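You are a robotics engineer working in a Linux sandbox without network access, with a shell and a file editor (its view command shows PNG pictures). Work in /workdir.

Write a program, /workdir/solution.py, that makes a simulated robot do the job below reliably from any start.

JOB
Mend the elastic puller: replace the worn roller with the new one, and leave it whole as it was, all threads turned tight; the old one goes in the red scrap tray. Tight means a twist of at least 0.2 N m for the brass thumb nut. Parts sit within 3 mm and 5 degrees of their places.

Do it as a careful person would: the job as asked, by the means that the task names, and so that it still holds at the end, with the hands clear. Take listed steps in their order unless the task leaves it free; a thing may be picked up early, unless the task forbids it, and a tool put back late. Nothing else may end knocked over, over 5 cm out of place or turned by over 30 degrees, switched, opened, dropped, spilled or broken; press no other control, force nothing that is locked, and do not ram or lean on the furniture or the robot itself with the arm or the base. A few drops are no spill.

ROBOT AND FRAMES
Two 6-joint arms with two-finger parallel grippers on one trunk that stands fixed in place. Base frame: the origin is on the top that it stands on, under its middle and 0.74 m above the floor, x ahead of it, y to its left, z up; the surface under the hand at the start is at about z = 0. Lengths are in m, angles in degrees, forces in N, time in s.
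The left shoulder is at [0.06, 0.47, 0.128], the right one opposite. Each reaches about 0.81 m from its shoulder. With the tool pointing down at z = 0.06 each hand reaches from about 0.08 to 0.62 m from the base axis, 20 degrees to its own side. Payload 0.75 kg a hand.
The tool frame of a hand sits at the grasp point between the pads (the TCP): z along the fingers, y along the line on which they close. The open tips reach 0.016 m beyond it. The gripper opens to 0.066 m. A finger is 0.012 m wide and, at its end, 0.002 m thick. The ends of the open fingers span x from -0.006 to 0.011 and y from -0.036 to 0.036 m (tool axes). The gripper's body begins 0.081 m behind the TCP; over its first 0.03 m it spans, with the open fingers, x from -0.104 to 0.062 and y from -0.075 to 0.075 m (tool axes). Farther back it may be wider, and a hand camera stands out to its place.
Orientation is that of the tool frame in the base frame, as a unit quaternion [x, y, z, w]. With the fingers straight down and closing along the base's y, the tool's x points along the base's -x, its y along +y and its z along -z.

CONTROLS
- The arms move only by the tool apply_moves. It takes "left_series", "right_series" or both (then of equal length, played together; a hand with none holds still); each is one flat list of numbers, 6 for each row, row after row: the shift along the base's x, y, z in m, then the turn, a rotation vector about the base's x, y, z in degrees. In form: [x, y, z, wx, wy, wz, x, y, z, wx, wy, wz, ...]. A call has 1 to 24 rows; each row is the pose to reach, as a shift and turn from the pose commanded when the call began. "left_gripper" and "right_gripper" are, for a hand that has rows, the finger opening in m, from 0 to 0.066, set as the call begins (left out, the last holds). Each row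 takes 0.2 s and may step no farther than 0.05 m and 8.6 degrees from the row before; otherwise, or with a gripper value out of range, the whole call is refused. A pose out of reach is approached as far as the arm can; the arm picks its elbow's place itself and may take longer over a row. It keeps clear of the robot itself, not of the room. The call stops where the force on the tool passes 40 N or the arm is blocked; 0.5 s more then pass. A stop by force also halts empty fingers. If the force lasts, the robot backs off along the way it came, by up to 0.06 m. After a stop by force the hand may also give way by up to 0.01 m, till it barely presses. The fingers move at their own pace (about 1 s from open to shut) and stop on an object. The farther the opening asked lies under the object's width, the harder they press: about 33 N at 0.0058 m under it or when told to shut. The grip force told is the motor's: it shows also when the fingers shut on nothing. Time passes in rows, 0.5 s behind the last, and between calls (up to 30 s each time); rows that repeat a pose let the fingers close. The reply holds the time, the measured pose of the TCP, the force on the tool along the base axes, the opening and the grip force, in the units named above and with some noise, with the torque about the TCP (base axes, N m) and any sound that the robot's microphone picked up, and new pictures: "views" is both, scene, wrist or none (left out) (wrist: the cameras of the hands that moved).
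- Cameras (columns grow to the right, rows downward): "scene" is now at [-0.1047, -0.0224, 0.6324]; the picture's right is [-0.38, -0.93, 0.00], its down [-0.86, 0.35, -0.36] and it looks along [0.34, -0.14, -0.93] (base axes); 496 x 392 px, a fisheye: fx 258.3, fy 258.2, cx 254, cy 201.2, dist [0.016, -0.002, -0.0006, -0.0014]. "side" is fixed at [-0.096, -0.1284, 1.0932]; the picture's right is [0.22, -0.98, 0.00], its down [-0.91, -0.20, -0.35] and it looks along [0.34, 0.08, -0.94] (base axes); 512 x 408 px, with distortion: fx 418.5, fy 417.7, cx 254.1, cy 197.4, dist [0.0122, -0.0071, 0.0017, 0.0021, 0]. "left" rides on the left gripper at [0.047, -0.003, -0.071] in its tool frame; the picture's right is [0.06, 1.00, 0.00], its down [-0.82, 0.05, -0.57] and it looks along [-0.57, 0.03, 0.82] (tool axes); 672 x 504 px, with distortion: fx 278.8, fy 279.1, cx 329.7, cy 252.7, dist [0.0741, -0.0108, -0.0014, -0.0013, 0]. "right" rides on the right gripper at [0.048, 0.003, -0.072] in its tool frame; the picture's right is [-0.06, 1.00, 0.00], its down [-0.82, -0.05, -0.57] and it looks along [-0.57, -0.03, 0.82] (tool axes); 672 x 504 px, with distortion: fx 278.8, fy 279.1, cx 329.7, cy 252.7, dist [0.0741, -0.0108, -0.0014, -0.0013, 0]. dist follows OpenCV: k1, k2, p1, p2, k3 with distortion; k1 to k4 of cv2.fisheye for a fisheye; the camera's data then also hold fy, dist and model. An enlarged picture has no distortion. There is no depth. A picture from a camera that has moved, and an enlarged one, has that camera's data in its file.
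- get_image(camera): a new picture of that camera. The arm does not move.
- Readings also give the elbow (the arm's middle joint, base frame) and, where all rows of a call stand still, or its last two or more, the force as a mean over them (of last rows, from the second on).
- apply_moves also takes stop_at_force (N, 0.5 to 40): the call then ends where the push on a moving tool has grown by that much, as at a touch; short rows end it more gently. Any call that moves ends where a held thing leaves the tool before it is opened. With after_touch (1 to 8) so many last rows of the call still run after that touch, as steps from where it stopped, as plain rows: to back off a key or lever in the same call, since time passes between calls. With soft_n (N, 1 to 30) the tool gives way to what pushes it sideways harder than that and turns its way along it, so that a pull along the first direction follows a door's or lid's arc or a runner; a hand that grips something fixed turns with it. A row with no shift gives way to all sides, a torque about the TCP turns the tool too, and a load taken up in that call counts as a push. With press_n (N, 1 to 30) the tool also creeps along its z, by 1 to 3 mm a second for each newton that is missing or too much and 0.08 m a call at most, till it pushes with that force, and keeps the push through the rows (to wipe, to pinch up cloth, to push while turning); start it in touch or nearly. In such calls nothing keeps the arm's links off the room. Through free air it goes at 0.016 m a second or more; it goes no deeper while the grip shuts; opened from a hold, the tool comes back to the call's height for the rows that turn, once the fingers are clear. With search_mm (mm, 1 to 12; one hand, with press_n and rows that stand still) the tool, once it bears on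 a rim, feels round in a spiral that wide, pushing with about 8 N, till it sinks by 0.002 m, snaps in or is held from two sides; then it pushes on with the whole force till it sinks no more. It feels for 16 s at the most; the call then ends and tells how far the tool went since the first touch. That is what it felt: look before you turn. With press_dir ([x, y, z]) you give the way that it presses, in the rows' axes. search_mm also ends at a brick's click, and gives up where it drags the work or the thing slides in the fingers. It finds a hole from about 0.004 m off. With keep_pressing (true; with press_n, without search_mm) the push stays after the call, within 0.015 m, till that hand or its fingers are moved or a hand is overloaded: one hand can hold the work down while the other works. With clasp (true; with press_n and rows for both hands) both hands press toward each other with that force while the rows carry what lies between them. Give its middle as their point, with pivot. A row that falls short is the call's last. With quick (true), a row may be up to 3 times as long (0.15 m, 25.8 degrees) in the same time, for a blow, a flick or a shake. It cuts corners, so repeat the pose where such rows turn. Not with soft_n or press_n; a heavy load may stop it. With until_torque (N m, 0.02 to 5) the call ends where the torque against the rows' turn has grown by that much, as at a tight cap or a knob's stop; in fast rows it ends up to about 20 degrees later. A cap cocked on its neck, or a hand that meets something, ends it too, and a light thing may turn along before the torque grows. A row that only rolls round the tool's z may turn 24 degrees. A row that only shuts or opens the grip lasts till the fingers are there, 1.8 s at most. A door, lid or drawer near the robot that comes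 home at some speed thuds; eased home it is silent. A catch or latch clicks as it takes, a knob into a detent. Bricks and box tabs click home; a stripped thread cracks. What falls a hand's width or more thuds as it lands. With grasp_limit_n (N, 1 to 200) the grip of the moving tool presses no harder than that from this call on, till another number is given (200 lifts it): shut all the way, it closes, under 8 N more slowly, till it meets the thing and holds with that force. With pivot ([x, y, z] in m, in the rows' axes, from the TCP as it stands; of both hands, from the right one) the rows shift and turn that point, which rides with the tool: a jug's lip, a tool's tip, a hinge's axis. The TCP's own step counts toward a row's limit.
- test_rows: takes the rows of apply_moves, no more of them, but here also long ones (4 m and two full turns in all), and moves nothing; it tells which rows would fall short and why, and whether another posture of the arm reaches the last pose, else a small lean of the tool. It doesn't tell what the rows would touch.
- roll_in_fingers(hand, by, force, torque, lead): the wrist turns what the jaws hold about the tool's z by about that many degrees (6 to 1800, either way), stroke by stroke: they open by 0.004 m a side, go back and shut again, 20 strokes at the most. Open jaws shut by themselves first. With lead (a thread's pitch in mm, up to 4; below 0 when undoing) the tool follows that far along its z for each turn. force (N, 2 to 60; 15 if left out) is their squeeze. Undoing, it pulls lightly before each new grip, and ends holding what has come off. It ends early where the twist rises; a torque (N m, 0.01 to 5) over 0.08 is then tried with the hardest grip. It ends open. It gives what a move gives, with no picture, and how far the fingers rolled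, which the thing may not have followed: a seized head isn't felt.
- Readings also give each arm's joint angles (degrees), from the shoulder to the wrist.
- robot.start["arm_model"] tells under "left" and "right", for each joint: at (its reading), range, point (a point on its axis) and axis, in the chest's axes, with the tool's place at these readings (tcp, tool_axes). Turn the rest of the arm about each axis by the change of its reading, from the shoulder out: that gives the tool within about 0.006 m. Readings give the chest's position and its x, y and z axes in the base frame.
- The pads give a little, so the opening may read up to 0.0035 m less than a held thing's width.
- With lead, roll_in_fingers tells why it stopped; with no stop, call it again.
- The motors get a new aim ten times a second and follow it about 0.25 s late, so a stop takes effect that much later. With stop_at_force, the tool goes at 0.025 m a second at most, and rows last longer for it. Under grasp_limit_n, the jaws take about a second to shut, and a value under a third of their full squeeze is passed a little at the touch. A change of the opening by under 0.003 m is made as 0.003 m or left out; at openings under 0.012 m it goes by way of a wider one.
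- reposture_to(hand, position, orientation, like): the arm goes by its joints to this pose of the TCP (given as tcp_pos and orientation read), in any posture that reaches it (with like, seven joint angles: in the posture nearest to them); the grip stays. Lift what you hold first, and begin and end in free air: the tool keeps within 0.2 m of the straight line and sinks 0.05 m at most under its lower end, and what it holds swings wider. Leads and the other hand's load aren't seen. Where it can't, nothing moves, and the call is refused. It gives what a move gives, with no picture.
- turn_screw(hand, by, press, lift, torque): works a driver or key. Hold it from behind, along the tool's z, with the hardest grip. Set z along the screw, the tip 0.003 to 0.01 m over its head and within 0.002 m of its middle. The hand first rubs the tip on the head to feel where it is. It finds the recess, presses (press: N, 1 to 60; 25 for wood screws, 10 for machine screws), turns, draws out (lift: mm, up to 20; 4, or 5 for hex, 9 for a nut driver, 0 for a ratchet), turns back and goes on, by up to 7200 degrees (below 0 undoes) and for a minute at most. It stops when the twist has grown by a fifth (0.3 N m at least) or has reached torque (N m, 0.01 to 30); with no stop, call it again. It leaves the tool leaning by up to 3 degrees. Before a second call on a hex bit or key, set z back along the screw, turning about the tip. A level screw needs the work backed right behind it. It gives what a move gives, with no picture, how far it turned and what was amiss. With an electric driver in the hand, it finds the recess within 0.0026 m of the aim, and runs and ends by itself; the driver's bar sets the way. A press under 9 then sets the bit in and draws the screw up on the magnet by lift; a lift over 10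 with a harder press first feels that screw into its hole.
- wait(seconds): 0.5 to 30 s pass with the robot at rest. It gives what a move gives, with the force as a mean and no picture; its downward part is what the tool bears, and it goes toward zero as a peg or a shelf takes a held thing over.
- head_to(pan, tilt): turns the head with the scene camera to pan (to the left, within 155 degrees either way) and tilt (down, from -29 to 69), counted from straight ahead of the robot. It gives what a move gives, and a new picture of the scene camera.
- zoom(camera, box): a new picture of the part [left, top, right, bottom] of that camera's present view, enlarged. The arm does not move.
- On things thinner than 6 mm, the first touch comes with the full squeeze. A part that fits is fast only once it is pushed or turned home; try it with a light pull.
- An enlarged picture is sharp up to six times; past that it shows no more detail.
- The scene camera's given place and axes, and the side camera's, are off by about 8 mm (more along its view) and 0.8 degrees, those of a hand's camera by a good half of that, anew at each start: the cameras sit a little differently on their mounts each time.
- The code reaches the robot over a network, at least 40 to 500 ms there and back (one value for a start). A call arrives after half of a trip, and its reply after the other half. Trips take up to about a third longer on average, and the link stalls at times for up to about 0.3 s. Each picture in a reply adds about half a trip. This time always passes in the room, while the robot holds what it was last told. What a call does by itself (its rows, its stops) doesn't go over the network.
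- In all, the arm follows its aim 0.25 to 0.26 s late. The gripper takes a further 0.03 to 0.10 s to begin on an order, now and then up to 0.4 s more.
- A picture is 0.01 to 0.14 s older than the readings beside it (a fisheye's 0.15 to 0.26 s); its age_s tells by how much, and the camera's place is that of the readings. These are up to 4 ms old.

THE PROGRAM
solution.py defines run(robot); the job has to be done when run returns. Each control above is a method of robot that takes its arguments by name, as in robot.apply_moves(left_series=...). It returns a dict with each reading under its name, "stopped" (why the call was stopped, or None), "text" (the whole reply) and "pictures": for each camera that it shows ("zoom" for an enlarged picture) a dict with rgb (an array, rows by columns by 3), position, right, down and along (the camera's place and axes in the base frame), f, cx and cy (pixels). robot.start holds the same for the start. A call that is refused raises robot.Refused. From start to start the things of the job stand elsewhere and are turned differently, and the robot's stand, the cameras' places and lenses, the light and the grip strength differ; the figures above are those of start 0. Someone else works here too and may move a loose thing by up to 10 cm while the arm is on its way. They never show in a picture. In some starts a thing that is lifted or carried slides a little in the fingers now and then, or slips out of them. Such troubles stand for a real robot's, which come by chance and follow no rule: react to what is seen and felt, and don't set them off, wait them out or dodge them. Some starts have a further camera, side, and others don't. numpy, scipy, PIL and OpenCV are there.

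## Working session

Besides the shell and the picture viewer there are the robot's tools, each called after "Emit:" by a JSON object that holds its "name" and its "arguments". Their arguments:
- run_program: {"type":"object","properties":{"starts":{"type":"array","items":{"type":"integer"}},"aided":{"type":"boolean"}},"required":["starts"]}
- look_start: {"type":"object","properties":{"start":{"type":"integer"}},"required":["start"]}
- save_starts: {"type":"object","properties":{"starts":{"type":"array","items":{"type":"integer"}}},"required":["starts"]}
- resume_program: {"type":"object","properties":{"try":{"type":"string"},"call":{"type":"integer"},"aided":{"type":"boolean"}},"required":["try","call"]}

Start 0 reads:
clock: 0.0
left_tcp_pos: [0.3968, 0.4697, 0.2801]
left_orientation: [0.0, 1.0, 0.001, -0.009]
left_ft_force: [-1.1, 0.1, 0.2]
left_torque: [-0.01, -0.02, 0.04]
left_width: 0.066
left_finger_force: 0.1
left_joint angles: [0.0, -2.9, 0.0, 83.5, -0.1, 100.5, 0.0]
left_elbow: [0.1039, 0.47, 0.4311]
right_tcp_pos: [0.3491, -0.3913, 0.2865]
right_orientation: [0.0, 1.0, -0.002, -0.009]
right_ft_force: [-0.6, -0.2, 0.4]
right_torque: [-0.02, 0.02, -0.01]
right_width: 0.066
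right_finger_force: 0.0
right_joint angles: [15.3, -9.7, 0.0, 89.6, 0.0, 101.2, 15.2]
right_elbow: [0.0679, -0.4681, 0.4341]
chest position: [-0.0, 0.0, 0.128]
chest axes: [[1.0, -0.0004, 0.0], [0.0004, 1.0, 0.0], [0.0, 0.0, 1.0]]
head pan, tilt: [-22.1, 68.8]
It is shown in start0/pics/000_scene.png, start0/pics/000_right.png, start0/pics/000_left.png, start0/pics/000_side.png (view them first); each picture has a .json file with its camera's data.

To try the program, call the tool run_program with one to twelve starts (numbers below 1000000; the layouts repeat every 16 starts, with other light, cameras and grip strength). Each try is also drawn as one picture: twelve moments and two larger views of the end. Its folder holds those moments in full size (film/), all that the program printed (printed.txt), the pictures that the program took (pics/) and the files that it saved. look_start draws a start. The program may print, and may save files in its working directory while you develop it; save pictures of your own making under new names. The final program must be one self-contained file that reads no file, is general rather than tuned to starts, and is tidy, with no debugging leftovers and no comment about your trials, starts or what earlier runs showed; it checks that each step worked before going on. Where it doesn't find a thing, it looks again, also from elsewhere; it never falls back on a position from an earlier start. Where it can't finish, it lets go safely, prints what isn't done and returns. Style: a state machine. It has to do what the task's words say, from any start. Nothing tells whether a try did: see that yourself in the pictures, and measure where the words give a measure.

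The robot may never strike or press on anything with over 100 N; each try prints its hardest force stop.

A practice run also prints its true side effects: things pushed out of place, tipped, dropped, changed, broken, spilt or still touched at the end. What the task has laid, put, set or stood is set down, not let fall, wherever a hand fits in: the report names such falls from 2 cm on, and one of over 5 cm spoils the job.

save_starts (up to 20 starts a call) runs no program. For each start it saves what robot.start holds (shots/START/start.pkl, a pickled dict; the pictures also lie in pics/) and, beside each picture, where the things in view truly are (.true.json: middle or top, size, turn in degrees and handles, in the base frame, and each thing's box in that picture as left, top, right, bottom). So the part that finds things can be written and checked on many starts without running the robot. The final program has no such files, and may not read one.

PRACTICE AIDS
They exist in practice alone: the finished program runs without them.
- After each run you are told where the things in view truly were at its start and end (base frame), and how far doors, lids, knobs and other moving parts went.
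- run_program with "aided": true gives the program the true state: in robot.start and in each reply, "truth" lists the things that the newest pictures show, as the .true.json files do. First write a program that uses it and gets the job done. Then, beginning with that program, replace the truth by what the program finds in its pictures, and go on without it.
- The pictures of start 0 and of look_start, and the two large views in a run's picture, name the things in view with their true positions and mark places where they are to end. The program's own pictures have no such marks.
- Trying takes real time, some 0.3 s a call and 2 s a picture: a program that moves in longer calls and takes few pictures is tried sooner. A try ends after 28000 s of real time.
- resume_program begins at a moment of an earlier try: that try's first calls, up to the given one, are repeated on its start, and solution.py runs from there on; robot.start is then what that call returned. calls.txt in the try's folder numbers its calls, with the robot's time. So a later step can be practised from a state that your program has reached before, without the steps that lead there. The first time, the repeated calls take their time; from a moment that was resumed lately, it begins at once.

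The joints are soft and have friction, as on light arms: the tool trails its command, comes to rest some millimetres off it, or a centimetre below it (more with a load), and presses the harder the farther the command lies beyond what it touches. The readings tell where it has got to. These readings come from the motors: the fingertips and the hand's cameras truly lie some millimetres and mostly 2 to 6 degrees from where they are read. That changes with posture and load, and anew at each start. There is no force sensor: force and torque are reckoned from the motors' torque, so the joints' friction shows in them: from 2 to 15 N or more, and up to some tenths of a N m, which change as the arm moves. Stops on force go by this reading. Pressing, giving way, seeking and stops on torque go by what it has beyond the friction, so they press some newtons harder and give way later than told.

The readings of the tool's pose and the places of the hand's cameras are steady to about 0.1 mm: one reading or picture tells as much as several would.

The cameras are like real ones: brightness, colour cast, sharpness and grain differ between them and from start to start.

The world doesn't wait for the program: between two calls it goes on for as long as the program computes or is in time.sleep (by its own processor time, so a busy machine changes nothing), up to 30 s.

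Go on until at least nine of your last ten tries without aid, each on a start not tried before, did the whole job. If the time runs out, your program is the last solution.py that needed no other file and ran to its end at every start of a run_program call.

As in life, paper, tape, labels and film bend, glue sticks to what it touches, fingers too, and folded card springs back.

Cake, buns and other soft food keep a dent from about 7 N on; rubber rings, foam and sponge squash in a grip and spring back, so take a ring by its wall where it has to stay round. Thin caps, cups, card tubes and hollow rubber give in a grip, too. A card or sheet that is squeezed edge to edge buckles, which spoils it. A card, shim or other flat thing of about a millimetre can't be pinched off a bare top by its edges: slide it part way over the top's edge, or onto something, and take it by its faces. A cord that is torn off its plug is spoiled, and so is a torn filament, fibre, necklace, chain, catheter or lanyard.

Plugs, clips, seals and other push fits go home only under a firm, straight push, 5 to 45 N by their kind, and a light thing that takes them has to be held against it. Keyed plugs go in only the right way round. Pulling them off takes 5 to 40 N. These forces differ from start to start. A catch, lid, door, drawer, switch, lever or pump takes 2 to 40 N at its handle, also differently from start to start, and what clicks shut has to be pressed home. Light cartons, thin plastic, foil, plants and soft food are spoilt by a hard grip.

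```bash
cd /workdir; ls -laR . | head -60; cat start0/pics/*.json; nproc; free -g; python3 -c "import cv2, scipy, numpy; print(cv2.__version__, scipy.__version__, numpy.__version__)"
```

```text
.:
total 16
drwxr-xr-x  4 agent agent 4096 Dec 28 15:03 .
drwxr-xr-x 22 root  root  4096 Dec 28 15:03 ..
drwxr-xr-x  2 agent agent 4096 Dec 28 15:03 pics
drwxr-xr-x  3 agent agent 4096 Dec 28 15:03 start0

./pics:
total 8
drwxr-xr-x 2 agent agent 4096 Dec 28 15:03 .
drwxr-xr-x 4 agent agent 4096 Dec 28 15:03 ..

./start0:
total 12
drwxr-xr-x 3 agent agent 4096 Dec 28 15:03 .
drwxr-xr-x 4 agent agent 4096 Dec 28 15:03 ..
drwxr-xr-x 2 agent agent 4096 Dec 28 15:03 pics

./start0/pics:
total 1516
drwxr-xr-x 2 agent agent   4096 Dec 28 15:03 .
drwxr-xr-x 3 agent agent   4096 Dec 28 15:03 ..
-rw-r--r-- 1 agent agent    275 Jan  1  1970 000_left.json
-rw-r--r-- 1 agent agent 441039 Jan  1  1970 000_left.png
-rw-r--r-- 1 agent agent    281 Jan  1  1970 000_right.json
-rw-r--r-- 1 agent agent 506578 Jan  1  1970 000_right.png
-rw-r--r-- 1 agent agent    275 Jan  1  1970 000_scene.json
-rw-r--r-- 1 agent agent 277574 Jan  1  1970 000_scene.png
-rw-r--r-- 1 agent agent    275 Jan  1  1970 000_side.json
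-rw-r--r-- 1 agent agent 295020 Jan  1  1970 000_side.png
{"position": [0.3509, 0.4672, 0.352], "right": [-0.0608, 0.9981, 0.0021], "down": [0.827, 0.0492, 0.5599], "along": [0.5588, 0.0357, -0.8285], "f": 278.8, "cx": 329.7, "cy": 252.7, "fy": 279.1, "dist": [0.0741, -0.0108, -0.0014, -0.0013, 0], "model": "radial", "age_s": 0.02}{"position": [0.3032, -0.3878, 0.3585], "right": [0.0579, 0.9983, -0.0061], "down": [0.8268, -0.0446, 0.5606], "along": [0.5594, -0.0375, -0.8281], "f": 278.8, "cx": 329.7, "cy": 252.7, "fy": 279.1, "dist": [0.0741, -0.0108, -0.0014, -0.0013, 0], "model": "radial", "age_s": 0.052}{"position": [-0.1047, -0.0224, 0.6324], "right": [-0.376, -0.9266, 0.0], "down": [-0.8636, 0.3505, -0.3624], "along": [0.3358, -0.1362, -0.932], "f": 258.3, "cx": 254.0, "cy": 201.2, "fy": 258.2, "dist": [0.016, -0.002, -0.0006, -0.0014], "model": "fisheye", "age_s": 0.207}{"position": [-0.096, -0.1284, 1.0932], "right": [0.2163, -0.9763, 0.0], "down": [-0.9141, -0.2025, -0.3513], "along": [0.343, 0.076, -0.9363], "f": 418.5, "cx": 254.1, "cy": 197.4, "fy": 417.7, "dist": [0.0122, -0.0071, 0.0017, 0.0021, 0], "model": "radial", "age_s": 0.036}2
               total        used        free      shared  buff/cache   available
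Mem:               3           0           3           0           0           3
Swap:              0           0           0
4.12.0 1.16.1 2.3.5
```

View /workdir/start0/pics/000_scene.png

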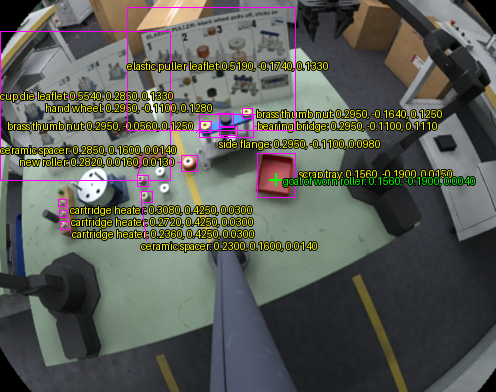

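View /workdir/start0/pics/000_right.png

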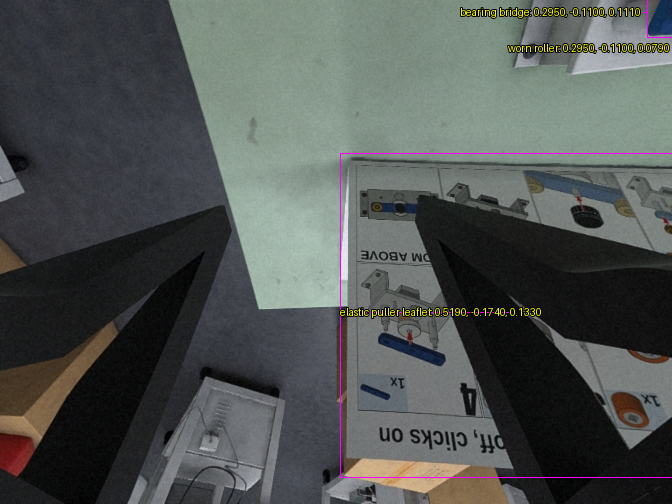

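View /workdir/start0/pics/000_left.png

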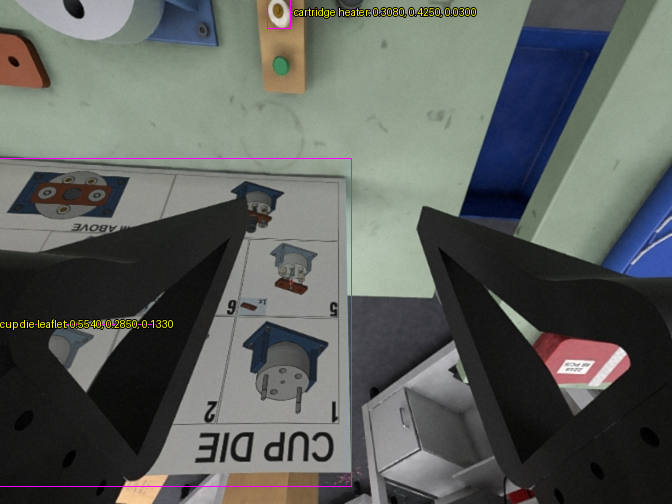

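View /workdir/start0/pics/000_side.png

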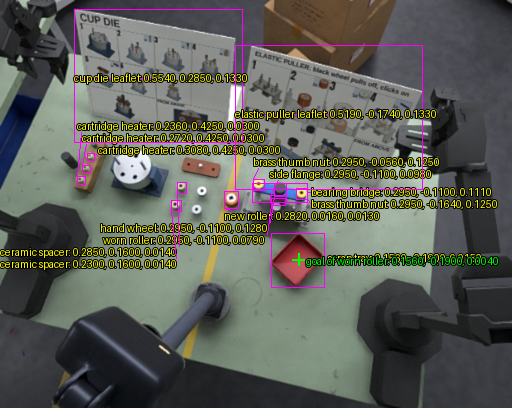

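Emit:
{"name": "save_starts", "arguments": {"starts": [0,1,2,3,4,5,6,7,8,9,10,11,12,13,14,15]}}

```text
shots/0: start.pkl, pics/000_scene.true.json, pics/000_right.true.json, pics/000_left.true.json, pics/000_side.true.json
shots/1: start.pkl, pics/000_scene.true.json, pics/000_right.true.json, pics/000_left.true.json, pics/000_side.true.json
shots/2: start.pkl, pics/000_scene.true.json, pics/000_right.true.json, pics/000_left.true.json, pics/000_side.true.json
shots/3: start.pkl, pics/000_scene.true.json, pics/000_right.true.json, pics/000_left.true.json, pics/000_side.true.json
shots/4: start.pkl, pics/000_scene.true.json, pics/000_right.true.json, pics/000_left.true.json, pics/000_side.true.json
shots/5: start.pkl, pics/000_scene.true.json, pics/000_right.true.json, pics/000_left.true.json, pics/000_side.true.json
shots/6: start.pkl, pics/000_scene.true.json, pics/000_right.true.json, pics/000_left.true.json, pics/000_side.true.json
shots/7: start.pkl, pics/000_scene.true.json, pics/000_right.true.json, pics/000_left.true.json, pics/000_side.true.json
shots/8: start.pkl, pics/000_scene.true.json, pics/000_right.true.json, pics/000_left.true.json, pics/000_side.true.json
shots/9: start.pkl, pics/000_scene.true.json, pics/000_right.true.json, pics/000_left.true.json, pics/000_side.true.json
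shots/10: start.pkl, pics/000_scene.true.json, pics/000_right.true.json, pics/000_left.true.json, pics/000_side.true.json
shots/11: start.pkl, pics/000_scene.true.json, pics/000_right.true.json, pics/000_left.true.json, pics/000_side.true.json
shots/12: start.pkl, pics/000_scene.true.json, pics/000_right.true.json, pics/000_left.true.json, pics/000_side.true.json
shots/13: start.pkl, pics/000_scene.true.json, pics/000_right.true.json, pics/000_left.true.json, pics/000_side.true.json
shots/14: start.pkl, pics/000_scene.true.json, pics/000_right.true.json, pics/000_left.true.json, pics/000_side.true.json
shots/15: start.pkl, pics/000_scene.true.json, pics/000_right.true.json, pics/000_left.true.json, pics/000_side.true.json
```

```bash
cd /workdir; ls -R shots | head -40; cat shots/0/pics/*scene*.true.json
```

```text
shots:
0
1
10
11
12
13
14
15
2
3
4
5
6
7
8
9

shots/0:
pics
start.pkl

shots/0/pics:
000_left.json
000_left.png
000_left.true.json
000_right.json
000_right.png
000_right.true.json
000_scene.json
000_scene.png
000_scene.true.json
000_side.json
000_side.png
000_side.true.json

shots/1:
pics
start.pkl

{"time_s": 0.0, "things": [{"name": "new roller", "centre": [0.282, 0.016, 0.013], "size": [0.04, 0.04, 0.026], "yaw": 30.0, "tilt": 0, "foot_top_z": [0.0, 0.026], "box": [181, 155, 197, 171]}, {"name": "side flange", "centre": [0.295, -0.11, 0.098], "size": [0.046, 0.044, 0.012], "yaw": -90.0, "tilt": 0, "foot_top_z": [0.092, 0.104], "box": [219, 126, 237, 135]}, {"name": "bearing bridge", "centre": [0.295, -0.11, 0.111], "size": [0.136, 0.026, 0.01], "yaw": -90.0, "tilt": 0, "foot_top_z": [0.106, 0.116], "box": [199, 114, 253, 137]}, {"name": "brass thumb nut", "centre": [0.295, -0.056, 0.125], "size": [0.026, 0.025, 0.018], "yaw": -90.0, "tilt": 0, "foot_top_z":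 [0.116, 0.134], "box": [200, 121, 211, 132]}, {"name": "brass thumb nut", "centre": [0.295, -0.164, 0.125], "size": [0.026, 0.025, 0.018], "yaw": -90.0, "tilt": 0, "foot_top_z": [0.116, 0.134], "box": [242, 108, 252, 118]}, {"name": "hand wheel", "centre": [0.295, -0.11, 0.128], "size": [0.03, 0.03, 0.018], "yaw": -90.0, "tilt": 0, "foot_top_z": [0.119, 0.137], "box": [219, 113, 233, 127]}, {"name": "worn roller", "centre": [0.295, -0.11, 0.079], "size": [0.04, 0.04, 0.026], "yaw": -90.0, "tilt": 0, "foot_top_z": [0.066, 0.092]}, {"name": "red scrap tray", "top": [0.156, -0.19, 0.004], "size": [0.104, 0.084], "yaw": 148.0}, {"name": "cartridge heater", "centre": [0.308, 0.425, 0.03], "size": [0.017, 0.017, 0.055], "yaw": -90.0, "tilt": 0, "foot_top_z": [0.002, 0.057], "box": [58, 199, 66, 206]}, {"name": "cartridge heater", "centre": [0.272, 0.425, 0.03], "size": [0.017, 0.017, 0.055], "yaw": -90.0, "tilt": 0, "foot_top_z": [0.002, 0.057], "box": [59, 210, 67, 217]}, {"name": "cartridge heater", "centre": [0.236, 0.425, 0.03], "size": [0.017, 0.017, 0.055], "yaw": -90.0, "tilt": 0, "foot_top_z": [0.002, 0.057], "box": [60, 221, 68, 229]}, {"name": "cup die leaflet", "centre": [0.554, 0.285, 0.133], "size": [0.42, 0.193, 0.265], "yaw": -90.0, "tilt": 0, "foot_top_z": [0.0, 0.265], "box": [0, 31, 170, 180]}, {"name": "elastic puller leaflet", "centre": [0.519, -0.174, 0.133], "size": [0.42, 0.193, 0.265], "yaw": -96.0, "tilt": 0, "foot_top_z": [0.0, 0.265], "box": [127, 7, 295, 130]}, {"name": "scrap tray", "centre": [0.156, -0.19, 0.015], "size": [0.11, 0.09, 0.03], "yaw": 148.0, "tilt": 0, "foot_top_z": [0.0, 0.03], "box": [257, 153, 295, 197]}, {"name": "ceramic spacer", "centre": [0.285, 0.16, 0.014], "size": [0.022, 0.021, 0.028], "yaw": -90.0, "tilt": 0, "foot_top_z":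 [0.0, 0.028], "box": [137, 175, 148, 186]}, {"name": "ceramic spacer", "centre": [0.23, 0.16, 0.014], "size": [0.022, 0.021, 0.028], "yaw": -90.0, "tilt": 0, "foot_top_z": [0.0, 0.028], "box": [141, 191, 152, 202]}]}
```

```bash
cd /workdir; cat > /tmp/ls.py <<'E'
import json,glob,pickle
for s in range(16):
    th={}
    for f in sorted(glob.glob(f'shots/{s}/pics/*.true.json')):
        for t in json.load(open(f))['things']:
            key=(t['name'],tuple(t.get('centre',t.get('top'))))
            th[key]=t
    print('== start',s)
    for k,t in sorted(th.items()):
        print('  ',t['name'],k[1],t['size'],t.get('yaw'),t.get('tilt'), {a:b for a,b in t.items() if a not in('name','centre','top','size','yaw','tilt','foot_top_z','box')} or '')
E
python3 /tmp/ls.py | grep -v -e cartridge -e ceramic; python3 - <<'E'
import pickle
d=pickle.load(open('/workdir/shots/0/start.pkl','rb'))
for k,v in d.items():
    if k=='pictures': print(k,{c:{a:(b if a!='rgb' else b.shape) for a,b in p.items()} for c,p in v.items()})
    else: print(repr(k),v)
E
```

```text
== start 0
   bearing bridge (0.295, -0.11, 0.111) [0.136, 0.026, 0.01] -90.0 0 
   brass thumb nut (0.295, -0.164, 0.125) [0.026, 0.025, 0.018] -90.0 0 
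   brass thumb nut (0.295, -0.056, 0.125) [0.026, 0.025, 0.018] -90.0 0 
   cup die leaflet (0.554, 0.285, 0.133) [0.42, 0.193, 0.265] -90.0 0 
   elastic puller leaflet (0.519, -0.174, 0.133) [0.42, 0.193, 0.265] -96.0 0 
   hand wheel (0.295, -0.11, 0.128) [0.03, 0.03, 0.018] -90.0 0 
   new roller (0.282, 0.016, 0.013) [0.04, 0.04, 0.026] 30.0 0 
   red scrap tray (0.156, -0.19, 0.004) [0.104, 0.084] 148.0 None 
   scrap tray (0.156, -0.19, 0.015) [0.11, 0.09, 0.03] 148.0 0 
   side flange (0.295, -0.11, 0.098) [0.046, 0.044, 0.012] -90.0 0 
   worn roller (0.295, -0.11, 0.079) [0.04, 0.04, 0.026] -90.0 0 
== start 1
   bearing bridge (0.295, -0.11, 0.111) [0.136, 0.026, 0.01] -90.0 0 
   brass thumb nut (0.295, -0.164, 0.125) [0.026, 0.025, 0.018] -90.0 0 
   brass thumb nut (0.295, -0.056, 0.125) [0.026, 0.025, 0.018] -90.0 0 
   cup die leaflet (0.554, 0.285, 0.133) [0.42, 0.193, 0.265] -90.0 0 
   elastic puller leaflet (0.521, -0.273, 0.133) [0.42, 0.193, 0.265] -93.0 0 
   hand wheel (0.295, -0.11, 0.128) [0.03, 0.03, 0.018] -90.0 0 
   new roller (0.345, 0.016, 0.013) [0.04, 0.04, 0.026] -22.0 0 
   red scrap tray (0.172, -0.095, 0.004) [0.104, 0.084] 27.0 None 
   scrap tray (0.172, -0.095, 0.015) [0.11, 0.09, 0.03] 27.0 0 
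   side flange (0.295, -0.11, 0.098) [0.046, 0.044, 0.012] -90.0 0 
   steel thumb nut (0.23, 0.1, 0.012) [0.026, 0.025, 0.024] -90.0 0 
   steel thumb nut (0.285, 0.1, 0.012) [0.026, 0.025, 0.024] -90.0 0 
   worn roller (0.295, -0.11, 0.079) [0.04, 0.04, 0.026] -90.0 0 
== start 2
   bearing bridge (0.345, -0.16, 0.111) [0.136, 0.026, 0.01] -90.0 0 
   blue-tipped underwire (0.303, 0.833, 0.062) [0.124, 0.079, 0.006] -50.0 0 
   brass thumb nut (0.345, -0.214, 0.125) [0.026, 0.025, 0.018] -90.0 0 
   brass thumb nut (0.345, -0.106, 0.125) [0.026, 0.025, 0.018] -90.0 0 
   elastic puller leaflet (0.599, -0.325, 0.133) [0.42, 0.193, 0.265] -94.0 0 
   hand wheel (0.345, -0.16, 0.128) [0.03, 0.03, 0.018] -90.0 0 
   new roller (0.414, -0.105, 0.013) [0.04, 0.04, 0.026] -99.0 0 
   red scrap tray (0.21, -0.151, 0.004) [0.104, 0.084] 149.0 None 
   scrap tray (0.21, -0.151, 0.015) [0.11, 0.09, 0.03] 149.0 0 
   side flange (0.345, -0.16, 0.098) [0.046, 0.044, 0.012] -90.0 0 
   worn roller (0.345, -0.16, 0.079) [0.04, 0.04, 0.026] -90.0 0 
== start 3
   bearing bridge (0.345, -0.11, 0.111) [0.136, 0.026, 0.01] -90.0 0 
   brass thumb nut (0.345, -0.164, 0.125) [0.026, 0.025, 0.018] -90.0 0 
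   brass thumb nut (0.345, -0.056, 0.125) [0.026, 0.025, 0.018] -90.0 0 
   cup die leaflet (0.604, 0.285, 0.133) [0.42, 0.193, 0.265] -90.0 0 
   elastic puller leaflet (0.605, -0.264, 0.133) [0.42, 0.193, 0.265] -90.0 0 
   hand wheel (0.345, -0.11, 0.128) [0.03, 0.03, 0.018] -90.0 0 
   insulating plate (0.41, 0.125, 0.011) [0.108, 0.042, 0.022] -90.0 0 
   new roller (0.25, -0.121, 0.013) [0.04, 0.04, 0.026] -29.0 0 
   red scrap tray (0.378, -0.305, 0.004) [0.104, 0.084] 67.0 None 
   scrap tray (0.378, -0.305, 0.015) [0.11, 0.09, 0.03] 67.0 0 
   side flange (0.345, -0.11, 0.098) [0.046, 0.044, 0.012] -90.0 0 
== start 4
   bearing bridge (0.345, -0.11, 0.111) [0.136, 0.026, 0.01] -90.0 0 
   brass thumb nut (0.345, -0.164, 0.125) [0.026, 0.025, 0.018] -90.0 0 
   brass thumb nut (0.345, -0.056, 0.125) [0.026, 0.025, 0.018] -90.0 0 
   cup die leaflet (0.604, 0.285, 0.133) [0.42, 0.193, 0.265] -90.0 0 
   elastic puller leaflet (0.59, -0.249, 0.133) [0.42, 0.193, 0.265] -92.0 0 
   hand wheel (0.345, -0.11, 0.128) [0.03, 0.03, 0.018] -90.0 0 
   new roller (0.21, -0.112, 0.013) [0.04, 0.04, 0.026] 128.0 0 
   red scrap tray (0.421, -0.199, 0.004) [0.104, 0.084] -91.0 None 
   scrap tray (0.421, -0.199, 0.015) [0.11, 0.09, 0.03] -91.0 0 
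   side flange (0.345, -0.11, 0.098) [0.046, 0.044, 0.012] -90.0 0 
   worn roller (0.345, -0.11, 0.079) [0.04, 0.04, 0.026] -90.0 0 
== start 5
   bearing bridge (0.295, -0.11, 0.111) [0.136, 0.026, 0.01] -90.0 0 
   brass thumb nut (0.295, -0.164, 0.125) [0.026, 0.025, 0.018] -90.0 0 
   brass thumb nut (0.295, -0.056, 0.125) [0.026, 0.025, 0.018] -90.0 0 
   cup die leaflet (0.554, 0.285, 0.133) [0.42, 0.193, 0.265] -90.0 0 
   elastic puller leaflet (0.491, -0.214, 0.133) [0.42, 0.193, 0.265] -86.0 0 
   hand wheel (0.295, -0.11, 0.128) [0.03, 0.03, 0.018] -90.0 0 
   new roller (0.211, 0.037, 0.013) [0.04, 0.04, 0.026] -50.0 0 
   red scrap tray (0.115, -0.154, 0.004) [0.104, 0.084] 18.0 None 
   scrap tray (0.115, -0.154, 0.015) [0.11, 0.09, 0.03] 18.0 0 
   side flange (0.295, -0.11, 0.098) [0.046, 0.044, 0.012] -90.0 0 
   worn roller (0.295, -0.11, 0.079) [0.04, 0.04, 0.026] -90.0 0 
== start 6
   bearing bridge (0.295, -0.11, 0.111) [0.136, 0.026, 0.01] -90.0 0 
   brass thumb nut (0.295, -0.164, 0.125) [0.026, 0.025, 0.018] -90.0 0 
   brass thumb nut (0.295, -0.056, 0.125) [0.026, 0.025, 0.018] -90.0 0 
   cup die leaflet (0.554, 0.285, 0.133) [0.42, 0.193, 0.265] -90.0 0 
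   elastic puller leaflet (0.524, -0.253, 0.133) [0.42, 0.193, 0.265] -79.0 0 
   hand wheel (0.295, -0.11, 0.128) [0.03, 0.03, 0.018] -90.0 0 
   new roller (0.191, -0.069, 0.013) [0.04, 0.04, 0.026] 155.0 0 
   red scrap tray (0.191, -0.21, 0.004) [0.104, 0.084] -89.0 None 
   scrap tray (0.191, -0.21, 0.015) [0.11, 0.09, 0.03] -89.0 0 
   side flange (0.295, -0.11, 0.098) [0.046, 0.044, 0.012] -90.0 0 
   worn roller (0.295, -0.11, 0.079) [0.04, 0.04, 0.026] -90.0 0 
== start 7
   bearing bridge (0.295, -0.11, 0.111) [0.136, 0.026, 0.01] -90.0 0 
   brass thumb nut (0.295, -0.164, 0.125) [0.026, 0.025, 0.018] -90.0 0 
   brass thumb nut (0.295, -0.056, 0.125) [0.026, 0.025, 0.018] -90.0 0 
   cup die leaflet (0.554, 0.285, 0.133) [0.42, 0.193, 0.265] -90.0 0 
   elastic puller leaflet (0.526, -0.296, 0.133) [0.42, 0.193, 0.265] -92.0 0 
   hand wheel (0.295, -0.11, 0.128) [0.03, 0.03, 0.018] -90.0 0 
   new roller (0.145, -0.023, 0.013) [0.04, 0.04, 0.026] -51.0 0 
   red scrap tray (0.141, -0.189, 0.004) [0.104, 0.084] -103.0 None 
   scrap tray (0.141, -0.189, 0.015) [0.11, 0.09, 0.03] -103.0 0 
   side flange (0.295, -0.11, 0.098) [0.046, 0.044, 0.012] -90.0 0 
   worn roller (0.295, -0.11, 0.079) [0.04, 0.04, 0.026] -90.0 0 
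== start 8
   bearing bridge (0.345, -0.11, 0.111) [0.136, 0.026, 0.01] -90.0 0 
   brass thumb nut (0.345, -0.164, 0.125) [0.026, 0.025, 0.018] -90.0 0 
   brass thumb nut (0.345, -0.056, 0.125) [0.026, 0.025, 0.018] -90.0 0 
   cup die leaflet (0.604, 0.285, 0.133) [0.42, 0.193, 0.265] -90.0 0 
   elastic puller leaflet (0.538, -0.189, 0.133) [0.42, 0.193, 0.265] -78.0 0 
   hand wheel (0.345, -0.11, 0.128) [0.03, 0.03, 0.018] -90.0 0 
   new roller (0.17, -0.001, 0.013) [0.04, 0.04, 0.026] -72.0 0 
   red scrap tray (0.196, -0.232, 0.004) [0.104, 0.084] -169.0 None 
   scrap tray (0.196, -0.232, 0.015) [0.11, 0.09, 0.03] -169.0 0 
   side flange (0.345, -0.11, 0.098) [0.046, 0.044, 0.012] -90.0 0 
   worn roller (0.345, -0.11, 0.079) [0.04, 0.04, 0.026] -90.0 0 
== start 9
   bearing bridge (0.345, -0.11, 0.111) [0.136, 0.026, 0.01] -90.0 0 
   brass thumb nut (0.345, -0.164, 0.125) [0.026, 0.025, 0.018] -90.0 0 
   brass thumb nut (0.345, -0.056, 0.125) [0.026, 0.025, 0.018] -90.0 0 
   cup die leaflet (0.604, 0.285, 0.133) [0.42, 0.193, 0.265] -90.0 0 
   elastic puller leaflet (0.547, -0.304, 0.133) [0.42, 0.193, 0.265] -86.0 0 
   hand wheel (0.345, -0.11, 0.128) [0.03, 0.03, 0.018] -90.0 0 
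   new roller (0.271, 0.027, 0.013) [0.04, 0.04, 0.026] 76.0 0 
   red scrap tray (0.195, -0.135, 0.004) [0.104, 0.084] -162.0 None 
   scrap tray (0.195, -0.135, 0.015) [0.11, 0.09, 0.03] -162.0 0 
   side flange (0.345, -0.11, 0.098) [0.046, 0.044, 0.012] -90.0 0 
   worn roller (0.345, -0.11, 0.079) [0.04, 0.04, 0.026] -90.0 0 
== start 10
   bearing bridge (0.295, -0.11, 0.111) [0.136, 0.026, 0.01] -90.0 0 
   brass thumb nut (0.295, -0.164, 0.125) [0.026, 0.025, 0.018] -90.0 0 
   brass thumb nut (0.295, -0.056, 0.125) [0.026, 0.025, 0.018] -90.0 0 
   cup die leaflet (0.554, 0.285, 0.133) [0.42, 0.193, 0.265] -90.0 0 
   elastic puller leaflet (0.48, -0.238, 0.133) [0.42, 0.193, 0.265] -95.0 0 
   hand wheel (0.295, -0.11, 0.128) [0.03, 0.03, 0.018] -90.0 0 
   new roller (0.302, 0.017, 0.013) [0.04, 0.04, 0.026] 67.0 0 
   red scrap tray (0.118, -0.124, 0.004) [0.104, 0.084] -97.0 None 
   scrap tray (0.118, -0.124, 0.015) [0.11, 0.09, 0.03] -97.0 0 
   side flange (0.295, -0.11, 0.098) [0.046, 0.044, 0.012] -90.0 0 
   worn roller (0.295, -0.11, 0.079) [0.04, 0.04, 0.026] -90.0 0 
== start 11
   bearing bridge (0.245, -0.16, 0.111) [0.136, 0.026, 0.01] -90.0 0 
   brass thumb nut (0.245, -0.214, 0.125) [0.026, 0.025, 0.018] -90.0 0 
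   brass thumb nut (0.245, -0.106, 0.125) [0.026, 0.025, 0.018] -90.0 0 
   cup die leaflet (0.504, 0.235, 0.133) [0.42, 0.193, 0.265] -90.0 0 
   elastic puller leaflet (0.434, -0.33, 0.133) [0.42, 0.193, 0.265] -92.0 0 
   hand wheel (0.245, -0.16, 0.128) [0.03, 0.03, 0.018] -90.0 0 
   new roller (0.183, -0.017, 0.013) [0.04, 0.04, 0.026] -24.0 0 
   red scrap tray (0.079, -0.199, 0.004) [0.104, 0.084] -93.0 None 
   side flange (0.245, -0.16, 0.098) [0.046, 0.044, 0.012] -90.0 0 
   worn roller (0.245, -0.16, 0.079) [0.04, 0.04, 0.026] -90.0 0 
== start 12
   bearing bridge (0.345, -0.16, 0.111) [0.136, 0.026, 0.01] -90.0 0 
   blue-tipped underwire (0.304, 0.833, 0.062) [0.124, 0.079, 0.006] -50.0 0 
   brass thumb nut (0.345, -0.214, 0.125) [0.026, 0.025, 0.018] -90.0 0 
   brass thumb nut (0.345, -0.106, 0.125) [0.026, 0.025, 0.018] -90.0 0 
   cup die leaflet (0.604, 0.235, 0.133) [0.42, 0.193, 0.265] -90.0 0 
   elastic puller leaflet (0.538, -0.262, 0.133) [0.42, 0.193, 0.265] -99.0 0 
   hand wheel (0.345, -0.16, 0.128) [0.03, 0.03, 0.018] -90.0 0 
   new roller (0.197, -0.062, 0.013) [0.04, 0.04, 0.026] 23.0 0 
   red scrap tray (0.218, -0.206, 0.004) [0.104, 0.084] -20.0 None 
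   scrap tray (0.218, -0.206, 0.015) [0.11, 0.09, 0.03] -20.0 0 
   side flange (0.345, -0.16, 0.098) [0.046, 0.044, 0.012] -90.0 0 
   worn roller (0.345, -0.16, 0.079) [0.04, 0.04, 0.026] -90.0 0 
== start 13
   bearing bridge (0.295, -0.11, 0.111) [0.136, 0.026, 0.01] -90.0 0 
   brass thumb nut (0.295, -0.164, 0.125) [0.026, 0.025, 0.018] -90.0 0 
   brass thumb nut (0.295, -0.056, 0.125) [0.026, 0.025, 0.018] -90.0 0 
   cup die leaflet (0.554, 0.285, 0.133) [0.42, 0.193, 0.265] -90.0 0 
   elastic puller leaflet (0.464, -0.231, 0.133) [0.42, 0.193, 0.265] -91.0 0 
   hand wheel (0.295, -0.11, 0.128) [0.03, 0.03, 0.018] -90.0 0 
   new roller (0.2, -0.032, 0.013) [0.04, 0.04, 0.026] -114.0 0 
   red scrap tray (0.116, -0.198, 0.004) [0.104, 0.084] -59.0 None 
   scrap tray (0.116, -0.198, 0.015) [0.11, 0.09, 0.03] -59.0 0 
   side flange (0.295, -0.11, 0.098) [0.046, 0.044, 0.012] -90.0 0 
   worn roller (0.295, -0.11, 0.079) [0.04, 0.04, 0.026] -90.0 0 
== start 14
   bearing bridge (0.295, -0.11, 0.111) [0.136, 0.026, 0.01] -90.0 0 
   brass thumb nut (0.295, -0.164, 0.125) [0.026, 0.025, 0.018] -90.0 0 
   brass thumb nut (0.295, -0.056, 0.125) [0.026, 0.025, 0.018] -90.0 0 
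   cup die leaflet (0.554, 0.285, 0.133) [0.42, 0.193, 0.265] -90.0 0 
   elastic puller leaflet (0.531, -0.275, 0.133) [0.42, 0.193, 0.265] -81.0 0 
   hand wheel (0.295, -0.11, 0.128) [0.03, 0.03, 0.018] -90.0 0 
   new roller (0.245, -0.224, 0.013) [0.04, 0.04, 0.026] -55.0 0 
   red scrap tray (0.129, -0.202, 0.004) [0.104, 0.084] 18.0 None 
   scrap tray (0.129, -0.202, 0.015) [0.11, 0.09, 0.03] 18.0 0 
   side flange (0.295, -0.11, 0.098) [0.046, 0.044, 0.012] -90.0 0 
   worn roller (0.295, -0.11, 0.079) [0.04, 0.04, 0.026] -90.0 0 
== start 15
   bearing bridge (0.295, -0.11, 0.111) [0.136, 0.026, 0.01] -90.0 0 
   brass thumb nut (0.295, -0.164, 0.125) [0.026, 0.025, 0.018] -90.0 0 
   brass thumb nut (0.295, -0.056, 0.125) [0.026, 0.025, 0.018] -90.0 0 
   cup die leaflet (0.554, 0.285, 0.133) [0.42, 0.193, 0.265] -90.0 0 
   elastic puller leaflet (0.471, -0.293, 0.133) [0.42, 0.193, 0.265] -83.0 0 
   hand wheel (0.295, -0.11, 0.128) [0.03, 0.03, 0.018] -90.0 0 
   new roller (0.26, 0.03, 0.013) [0.04, 0.04, 0.026] -92.0 0 
   red scrap tray (0.162, -0.19, 0.004) [0.104, 0.084] -77.0 None 
   scrap tray (0.162, -0.19, 0.015) [0.11, 0.09, 0.03] -77.0 0 
   side flange (0.295, -0.11, 0.098) [0.046, 0.044, 0.012] -90.0 0 
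   worn roller (0.295, -0.11, 0.079) [0.04, 0.04, 0.026] -90.0 0 
'stopped' None
'text' clock: 0.0
left_tcp_pos: [0.3968, 0.4697, 0.2801]
left_orientation: [0.0, 1.0, 0.001, -0.009]
left_ft_force: [-1.1, 0.1, 0.2]
left_torque: [-0.01, -0.02, 0.04]
left_width: 0.066
left_finger_force: 0.1
left_joint angles: [0.0, -2.9, 0.0, 83.5, -0.1, 100.5, 0.0]
left_elbow: [0.1039, 0.47, 0.4311]
right_tcp_pos: [0.3491, -0.3913, 0.2865]
right_orientation: [0.0, 1.0, -0.002, -0.009]
right_ft_force: [-0.6, -0.2, 0.4]
right_torque: [-0.02, 0.02, -0.01]
right_width: 0.066
right_finger_force: 0.0
right_joint angles: [15.3, -9.7, 0.0, 89.6, 0.0, 101.2, 15.2]
right_elbow: [0.0679, -0.4681, 0.4341]
chest position: [-0.0, 0.0, 0.128]
chest axes: [[1.0, -0.0004, 0.0], [0.0004, 1.0, 0.0], [0.0, 0.0, 1.0]]
head pan, tilt: [-22.1, 68.8]
'clock' 0.0
'left_tcp_pos' [0.3968, 0.4697, 0.2801]
'left_orientation' [0.0, 1.0, 0.001, -0.009]
'left_ft_force' [-1.1, 0.1, 0.2]
'left_torque' [-0.01, -0.02, 0.04]
'left_width' 0.066
'left_finger_force' 0.1
'left_joint angles' [0.0, -2.9, 0.0, 83.5, -0.1, 100.5, 0.0]
'left_elbow' [0.1039, 0.47, 0.4311]
'right_tcp_pos' [0.3491, -0.3913, 0.2865]
'right_orientation' [0.0, 1.0, -0.002, -0.009]
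'right_ft_force' [-0.6, -0.2, 0.4]
'right_torque' [-0.02, 0.02, -0.01]
'right_width' 0.066
'right_finger_force' 0.0
'right_joint angles' [15.3, -9.7, 0.0, 89.6, 0.0, 101.2, 15.2]
'right_elbow' [0.0679, -0.4681, 0.4341]
'chest position' [-0.0, 0.0, 0.128]
'chest axes' [[1.0, -0.0004, 0.0], [0.0004, 1.0, 0.0], [0.0, 0.0, 1.0]]
'head pan, tilt' [-22.1, 68.8]
pictures {'scene': {'position': array([-0.1047, -0.0224,  0.6324]), 'right': array([-0.376 , -0.9266,  0.    ]), 'down': array([-0.8636,  0.3505, -0.3624]), 'along': array([ 0.3358, -0.1362, -0.932 ]), 'f': 258.3, 'cx': 254.0, 'cy': 201.2, 'fy': 258.2, 'dist': array([ 0.016 , -0.002 , -0.0006, -0.0014]), 'model': 'fisheye', 'age_s': 0.207, 'rgb': (392, 496, 3)}, 'right': {'position': array([ 0.3032, -0.3878,  0.3585]), 'right': array([ 0.0579,  0.9983, -0.0061]), 'down': array([ 0.8268, -0.0446,  0.5606]), 'along': array([ 0.5594, -0.0375, -0.8281]), 'f': 278.8, 'cx': 329.7, 'cy': 252.7, 'fy': 279.1, 'dist': array([ 0.0741, -0.0108, -0.0014, -0.0013,  0.    ]), 'model': 'radial', 'age_s': 0.052, 'rgb': (504, 672, 3)}, 'left': {'position': array([0.3509, 0.4672, 0.352 ]), 'right': array([-0.0608,  0.9981,  0.0021]), 'down': array([0.827 , 0.0492, 0.5599]), 'along': array([ 0.5588,  0.0357, -0.8285]), 'f': 278.8, 'cx': 329.7, 'cy': 252.7, 'fy': 279.1, 'dist': array([ 0.0741, -0.0108, -0.0014, -0.0013,  0.    ]), 'model': 'radial', 'age_s': 0.02, 'rgb': (504, 672, 3)}, 'side': {'position': array([-0.096 , -0.1284,  1.0932]), 'right': array([ 0.2163, -0.9763,  0.    ]), 'down': array([-0.9141, -0.2025, -0.3513]), 'along': array([ 0.343 ,  0.076 , -0.9363]), 'f': 418.5, 'cx': 254.1, 'cy': 197.4, 'fy': 417.7, 'dist': array([ 0.0122, -0.0071,  0.0017,  0.0021,  0.    ]), 'model': 'radial', 'age_s': 0.036, 'rgb': (408, 512, 3)}}
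'arm_model' {'left': {'at': [0.05, -2.9, 0.01, 83.47, -0.05, 100.51, 0.0], 'range': [[-175.0, 175.0], [-104.0, 70.0], [0.0, 0.0], [2.0, 178.0], [-175.0, 175.0], [-105.0, 126.0], [-175.0, 175.0]], 'point': [[0.06, 0.47, -0.048], [0.06, 0.47, 0.0], [0.06, 0.47, 0.0], [0.1043, 0.47, 0.3027], [0.3016, 0.4698, 0.3354], [0.4002, 0.4697, 0.3518], [0.3983, 0.4698, 0.2471]], 'axis': [[0.0, 0.0, -1.0], [0.0009, 1.0, 0.0], [0.0, 0.0, 0.0], [0.0009, 1.0, 0.0], [-0.9865, 0.0009, -0.1639], [0.0007, 1.0, 0.0009], [0.0188, -0.0009, 0.9998]], 'slides': [False, False, False, False, False, False, False], 'tcp': [0.3966, 0.4699, 0.1521], 'tool_axes': [[-0.9998, -0.0001, 0.018], [-0.0001, 1.0, 0.0009], [-0.018, 0.0009, -0.9998]]}, 'right': {'at': [15.29, -9.68, 0.0, 89.62, -0.03, 101.15, 15.19], 'range': [[-175.0, 175.0], [-104.0, 70.0], [0.0, 0.0], [2.0, 178.0], [-175.0, 175.0], [-105.0, 126.0], [-175.0, 175.0]], 'point': [[0.06, -0.47, -0.048], [0.06, -0.47, 0.0], [0.06, -0.47, 0.0], [0.068, -0.4678, 0.3058], [0.2579, -0.4159, 0.3407], [0.3529, -0.3899, 0.3582], [0.351, -0.3905, 0.2534]], 'axis': [[0.0, 0.0, 1.0], [-0.2637, 0.9646, 0.0], [0.0, 0.0, 0.0], [-0.2637, 0.9646, 0.0], [0.9498, 0.2596, 0.1747], [-0.2636, 0.9646, -0.0005], [-0.0183, -0.0055, -0.9998]], 'slides': [False, False, False, False, False, False, False], 'tcp': [0.3493, -0.391, 0.1585], 'tool_axes': [[-0.9998, -0.0007, 0.0175], [-0.0008, 1.0, -0.0054], [-0.0175, -0.0055, -0.9998]]}}
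```

```bash
cd /workdir; cat > solution.py <<'E'
import numpy as np
from PIL import Image
def run(robot):
    def z(cam,box,name):
        r=robot.zoom(camera=cam,box=box)
        p=r['pictures']['zoom']
        print(name,{k:(v if k!='rgb' else v.shape) for k,v in p.items()})
        print(r['text'])
        Image.fromarray(p['rgb']).save(name+'.png')
    z('scene',[130,10,300,135],'leaflet')
    z('scene',[135,20,220,85],'leaflet_a')
    z('scene',[205,15,290,80],'leaflet_b')
    z('scene',[140,65,225,130],'leaflet_c')
    z('scene',[205,55,290,120],'leaflet_d')
    z('scene',[175,95,275,175],'puller')
    z('side',[215,165,325,240],'puller_side')
E
```

```text
(no output)
```

Emit:
{"name": "run_program", "arguments": {"starts": [0], "aided": true}}

```text
start 0: the program ran to its end; ended at 2 s after 7 calls; force stops 0; side effects: none; picture: runs/002_start0/film.png
truly, at the start (base frame, m): new roller middle [0.282, 0.016, 0.013], turned 30.0 degrees; side flange middle [0.295, -0.11, 0.098], turned -90.0 degrees; bearing bridge middle [0.295, -0.11, 0.111], turned -90.0 degrees; brass thumb nut middle [0.295, -0.056, 0.125], turned -90.0 degrees; brass thumb nut middle [0.295, -0.164, 0.125], turned -90.0 degrees; hand wheel middle [0.295, -0.11, 0.128], turned -90.0 degrees; worn roller middle [0.295, -0.11, 0.079], turned -90.0 degrees; red scrap tray top [0.156, -0.19, 0.004], turned 148.0 degrees; cartridge heater middle [0.308, 0.425, 0.03], turned -90.0 degrees; cartridge heater middle [0.272, 0.425, 0.03], turned -90.0 degrees; cartridge heater middle [0.236, 0.425, 0.03], turned -90.0 degrees; cup die leaflet middle [0.554, 0.285, 0.133], turned -90.0 degrees; elastic puller leaflet middle [0.519, -0.174, 0.133], turned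 -96.0 degrees; scrap tray middle [0.156, -0.19, 0.015], turned 148.0 degrees; ceramic spacer middle [0.285, 0.16, 0.014], turned -90.0 degrees; ceramic spacer middle [0.23, 0.16, 0.014], turned -90.0 degrees
truly, at the end (base frame, m): new roller middle [0.282, 0.016, 0.013], turned 30.0 degrees; side flange middle [0.295, -0.11, 0.098], turned -90.0 degrees; bearing bridge middle [0.295, -0.11, 0.111], turned -90.0 degrees; brass thumb nut middle [0.295, -0.056, 0.125], turned -90.0 degrees; brass thumb nut middle [0.295, -0.164, 0.125], turned -90.0 degrees; hand wheel middle [0.295, -0.11, 0.128], turned -90.0 degrees; worn roller middle [0.295, -0.11, 0.079], turned -90.0 degrees; red scrap tray top [0.156, -0.19, 0.004], turned 148.0 degrees; cartridge heater middle [0.308, 0.425, 0.03], turned -90.0 degrees; cartridge heater middle [0.272, 0.425, 0.03], turned -90.0 degrees; cartridge heater middle [0.236, 0.425, 0.03], turned -90.0 degrees; cup die leaflet middle [0.554, 0.285, 0.133], turned -90.0 degrees; elastic puller leaflet middle [0.519, -0.174, 0.133], turned -96.0 degrees; scrap tray middle [0.156, -0.19, 0.015], turned 148.0 degrees; ceramic spacer middle [0.285, 0.16, 0.014], turned -90.0 degrees; ceramic spacer middle [0.23, 0.16, 0.014], turned -90.0 degrees
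leaflet {'position': array([-0.1047, -0.0224,  0.6324]), 'right': array([-0.3756, -0.9268,  0.    ]), 'down': array([-0.8638,  0.3501, -0.3624]), 'along': array([ 0.3358, -0.1361, -0.932 ]), 'f': 570.3, 'cx': 370.1, 'cy': 608.5, 'age_s': 0.207, 'rgb': (496, 496, 3)}
2.21 times; it has an f, cx and cy of its own
leaflet_a {'position': array([-0.1047, -0.0224,  0.6324]), 'right': array([-0.3756, -0.9268,  0.    ]), 'down': array([-0.8638,  0.3501, -0.3624]), 'along': array([ 0.3358, -0.1361, -0.932 ]), 'f': 1077.8, 'cx': 648.3, 'cy': 1002.8, 'age_s': 0.208, 'rgb': (496, 496, 3)}
4.17 times; it has an f, cx and cy of its own
leaflet_b {'position': array([-0.1047, -0.0224,  0.6324]), 'right': array([-0.3756, -0.9268,  0.    ]), 'down': array([-0.8638,  0.3501, -0.3624]), 'along': array([ 0.3358, -0.1361, -0.932 ]), 'f': 1235.1, 'cx': 286.7, 'cy': 1104.9, 'age_s': 0.208, 'rgb': (496, 496, 3)}
4.78 times; it has an f, cx and cy of its own
leaflet_c {'position': array([-0.1047, -0.0224,  0.6324]), 'right': array([-0.3756, -0.9268,  0.    ]), 'down': array([-0.8638,  0.3501, -0.3624]), 'along': array([ 0.3358, -0.1361, -0.932 ]), 'f': 1220.0, 'cx': 636.9, 'cy': 801.6, 'age_s': 0.209, 'rgb': (496, 496, 3)}
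4.72 times; it has an f, cx and cy of its own
leaflet_d {'position': array([-0.1047, -0.0224,  0.6324]), 'right': array([-0.3756, -0.9268,  0.    ]), 'down': array([-0.8638,  0.3501, -0.3624]), 'along': array([ 0.3358, -0.1361, -0.932 ]), 'f': 1337.6, 'cx': 286.7, 'cy': 893.2, 'age_s': 0.209, 'rgb': (496, 496, 3)}
5.18 times; it has an f, cx and cy of its own
puller {'position': array([-0.1047, -0.0224,  0.6324]), 'right': array([-0.3756, -0.9268,  0.    ]), 'down': array([-0.8638,  0.3501, -0.3624]), 'along': array([ 0.3358, -0.1361, -0.932 ]), 'f': 1179.7, 'cx': 393.9, 'cy': 572.8, 'age_s': 0.21, 'rgb': (496, 496, 3)}
4.57 times; it has an f, cx and cy of its own
puller_side {'position': array([-0.096 , -0.1284,  1.0932]), 'right': array([ 0.2163, -0.9763,  0.    ]), 'down': array([-0.9141, -0.2025, -0.3513]), 'along': array([ 0.343 ,  0.076 , -0.9363]), 'f': 1949.0, 'cx': 182.1, 'cy': 181.1, 'age_s': 0.049, 'rgb': (410, 512, 3)}
4.66 times; it has an f, cx and cy of its own
```

```bash
cd /workdir; ls -R runs/002_start0; cat runs/002_start0/calls.txt; cat > mont.py <<'E'
import sys
from PIL import Image
def mont(files,out,cols=2,size=None):
    ims=[Image.open(f).convert('RGB') for f in files]
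    if size: ims=[i.resize((size,int(i.height*size/i.width)),Image.LANCZOS) for i in ims]
    w=max(i.width for i in ims);h=max(i.height for i in ims)
    rows=(len(ims)+cols-1)//cols
    M=Image.new('RGB',(w*cols,h*rows))
    for k,i in enumerate(ims): M.paste(i,(k%cols*w,k//cols*h))
    M.save(out)
if __name__=='__main__':
    mont(sys.argv[4:],sys.argv[1],int(sys.argv[2]),int(sys.argv[3]) or None)
E
cd runs/002_start0; python3 ../../mont.py /tmp/m.png 2 0 leaflet_a.png leaflet_b.png leaflet_c.png leaflet_d.png;  python3 ../../mont.py /tmp/m2.png 3 0 leaflet.png puller.png puller_side.png
```

```text
runs/002_start0:
calls.txt
film
film.png
leaflet.png
leaflet_a.png
leaflet_b.png
leaflet_c.png
leaflet_d.png
pics
printed.txt
puller.png
puller_side.png
solution.py

runs/002_start0/film:
00_0s.png
01_0s.png
02_0s.png
03_0s.png
04_0s.png
05_0s.png
06_2s.png
07_2s.png
08_2s.png
09_2s.png
10_2s.png
11_2s.png

runs/002_start0/pics:
000_left.json
000_left.png
000_right.json
000_right.png
000_scene.json
000_scene.png
000_side.json
000_side.png
001_zoom.json
001_zoom.png
002_zoom.json
002_zoom.png
003_zoom.json
003_zoom.png
004_zoom.json
004_zoom.png
005_zoom.json
005_zoom.png
006_zoom.json
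006_zoom.png
007_zoom.json
007_zoom.png
1 0.1 s zoom
2 0.4 s zoom
3 0.7 s zoom
4 1.0 s zoom
5 1.3 s zoom
6 1.6 s zoom
7 1.9 s zoom
```

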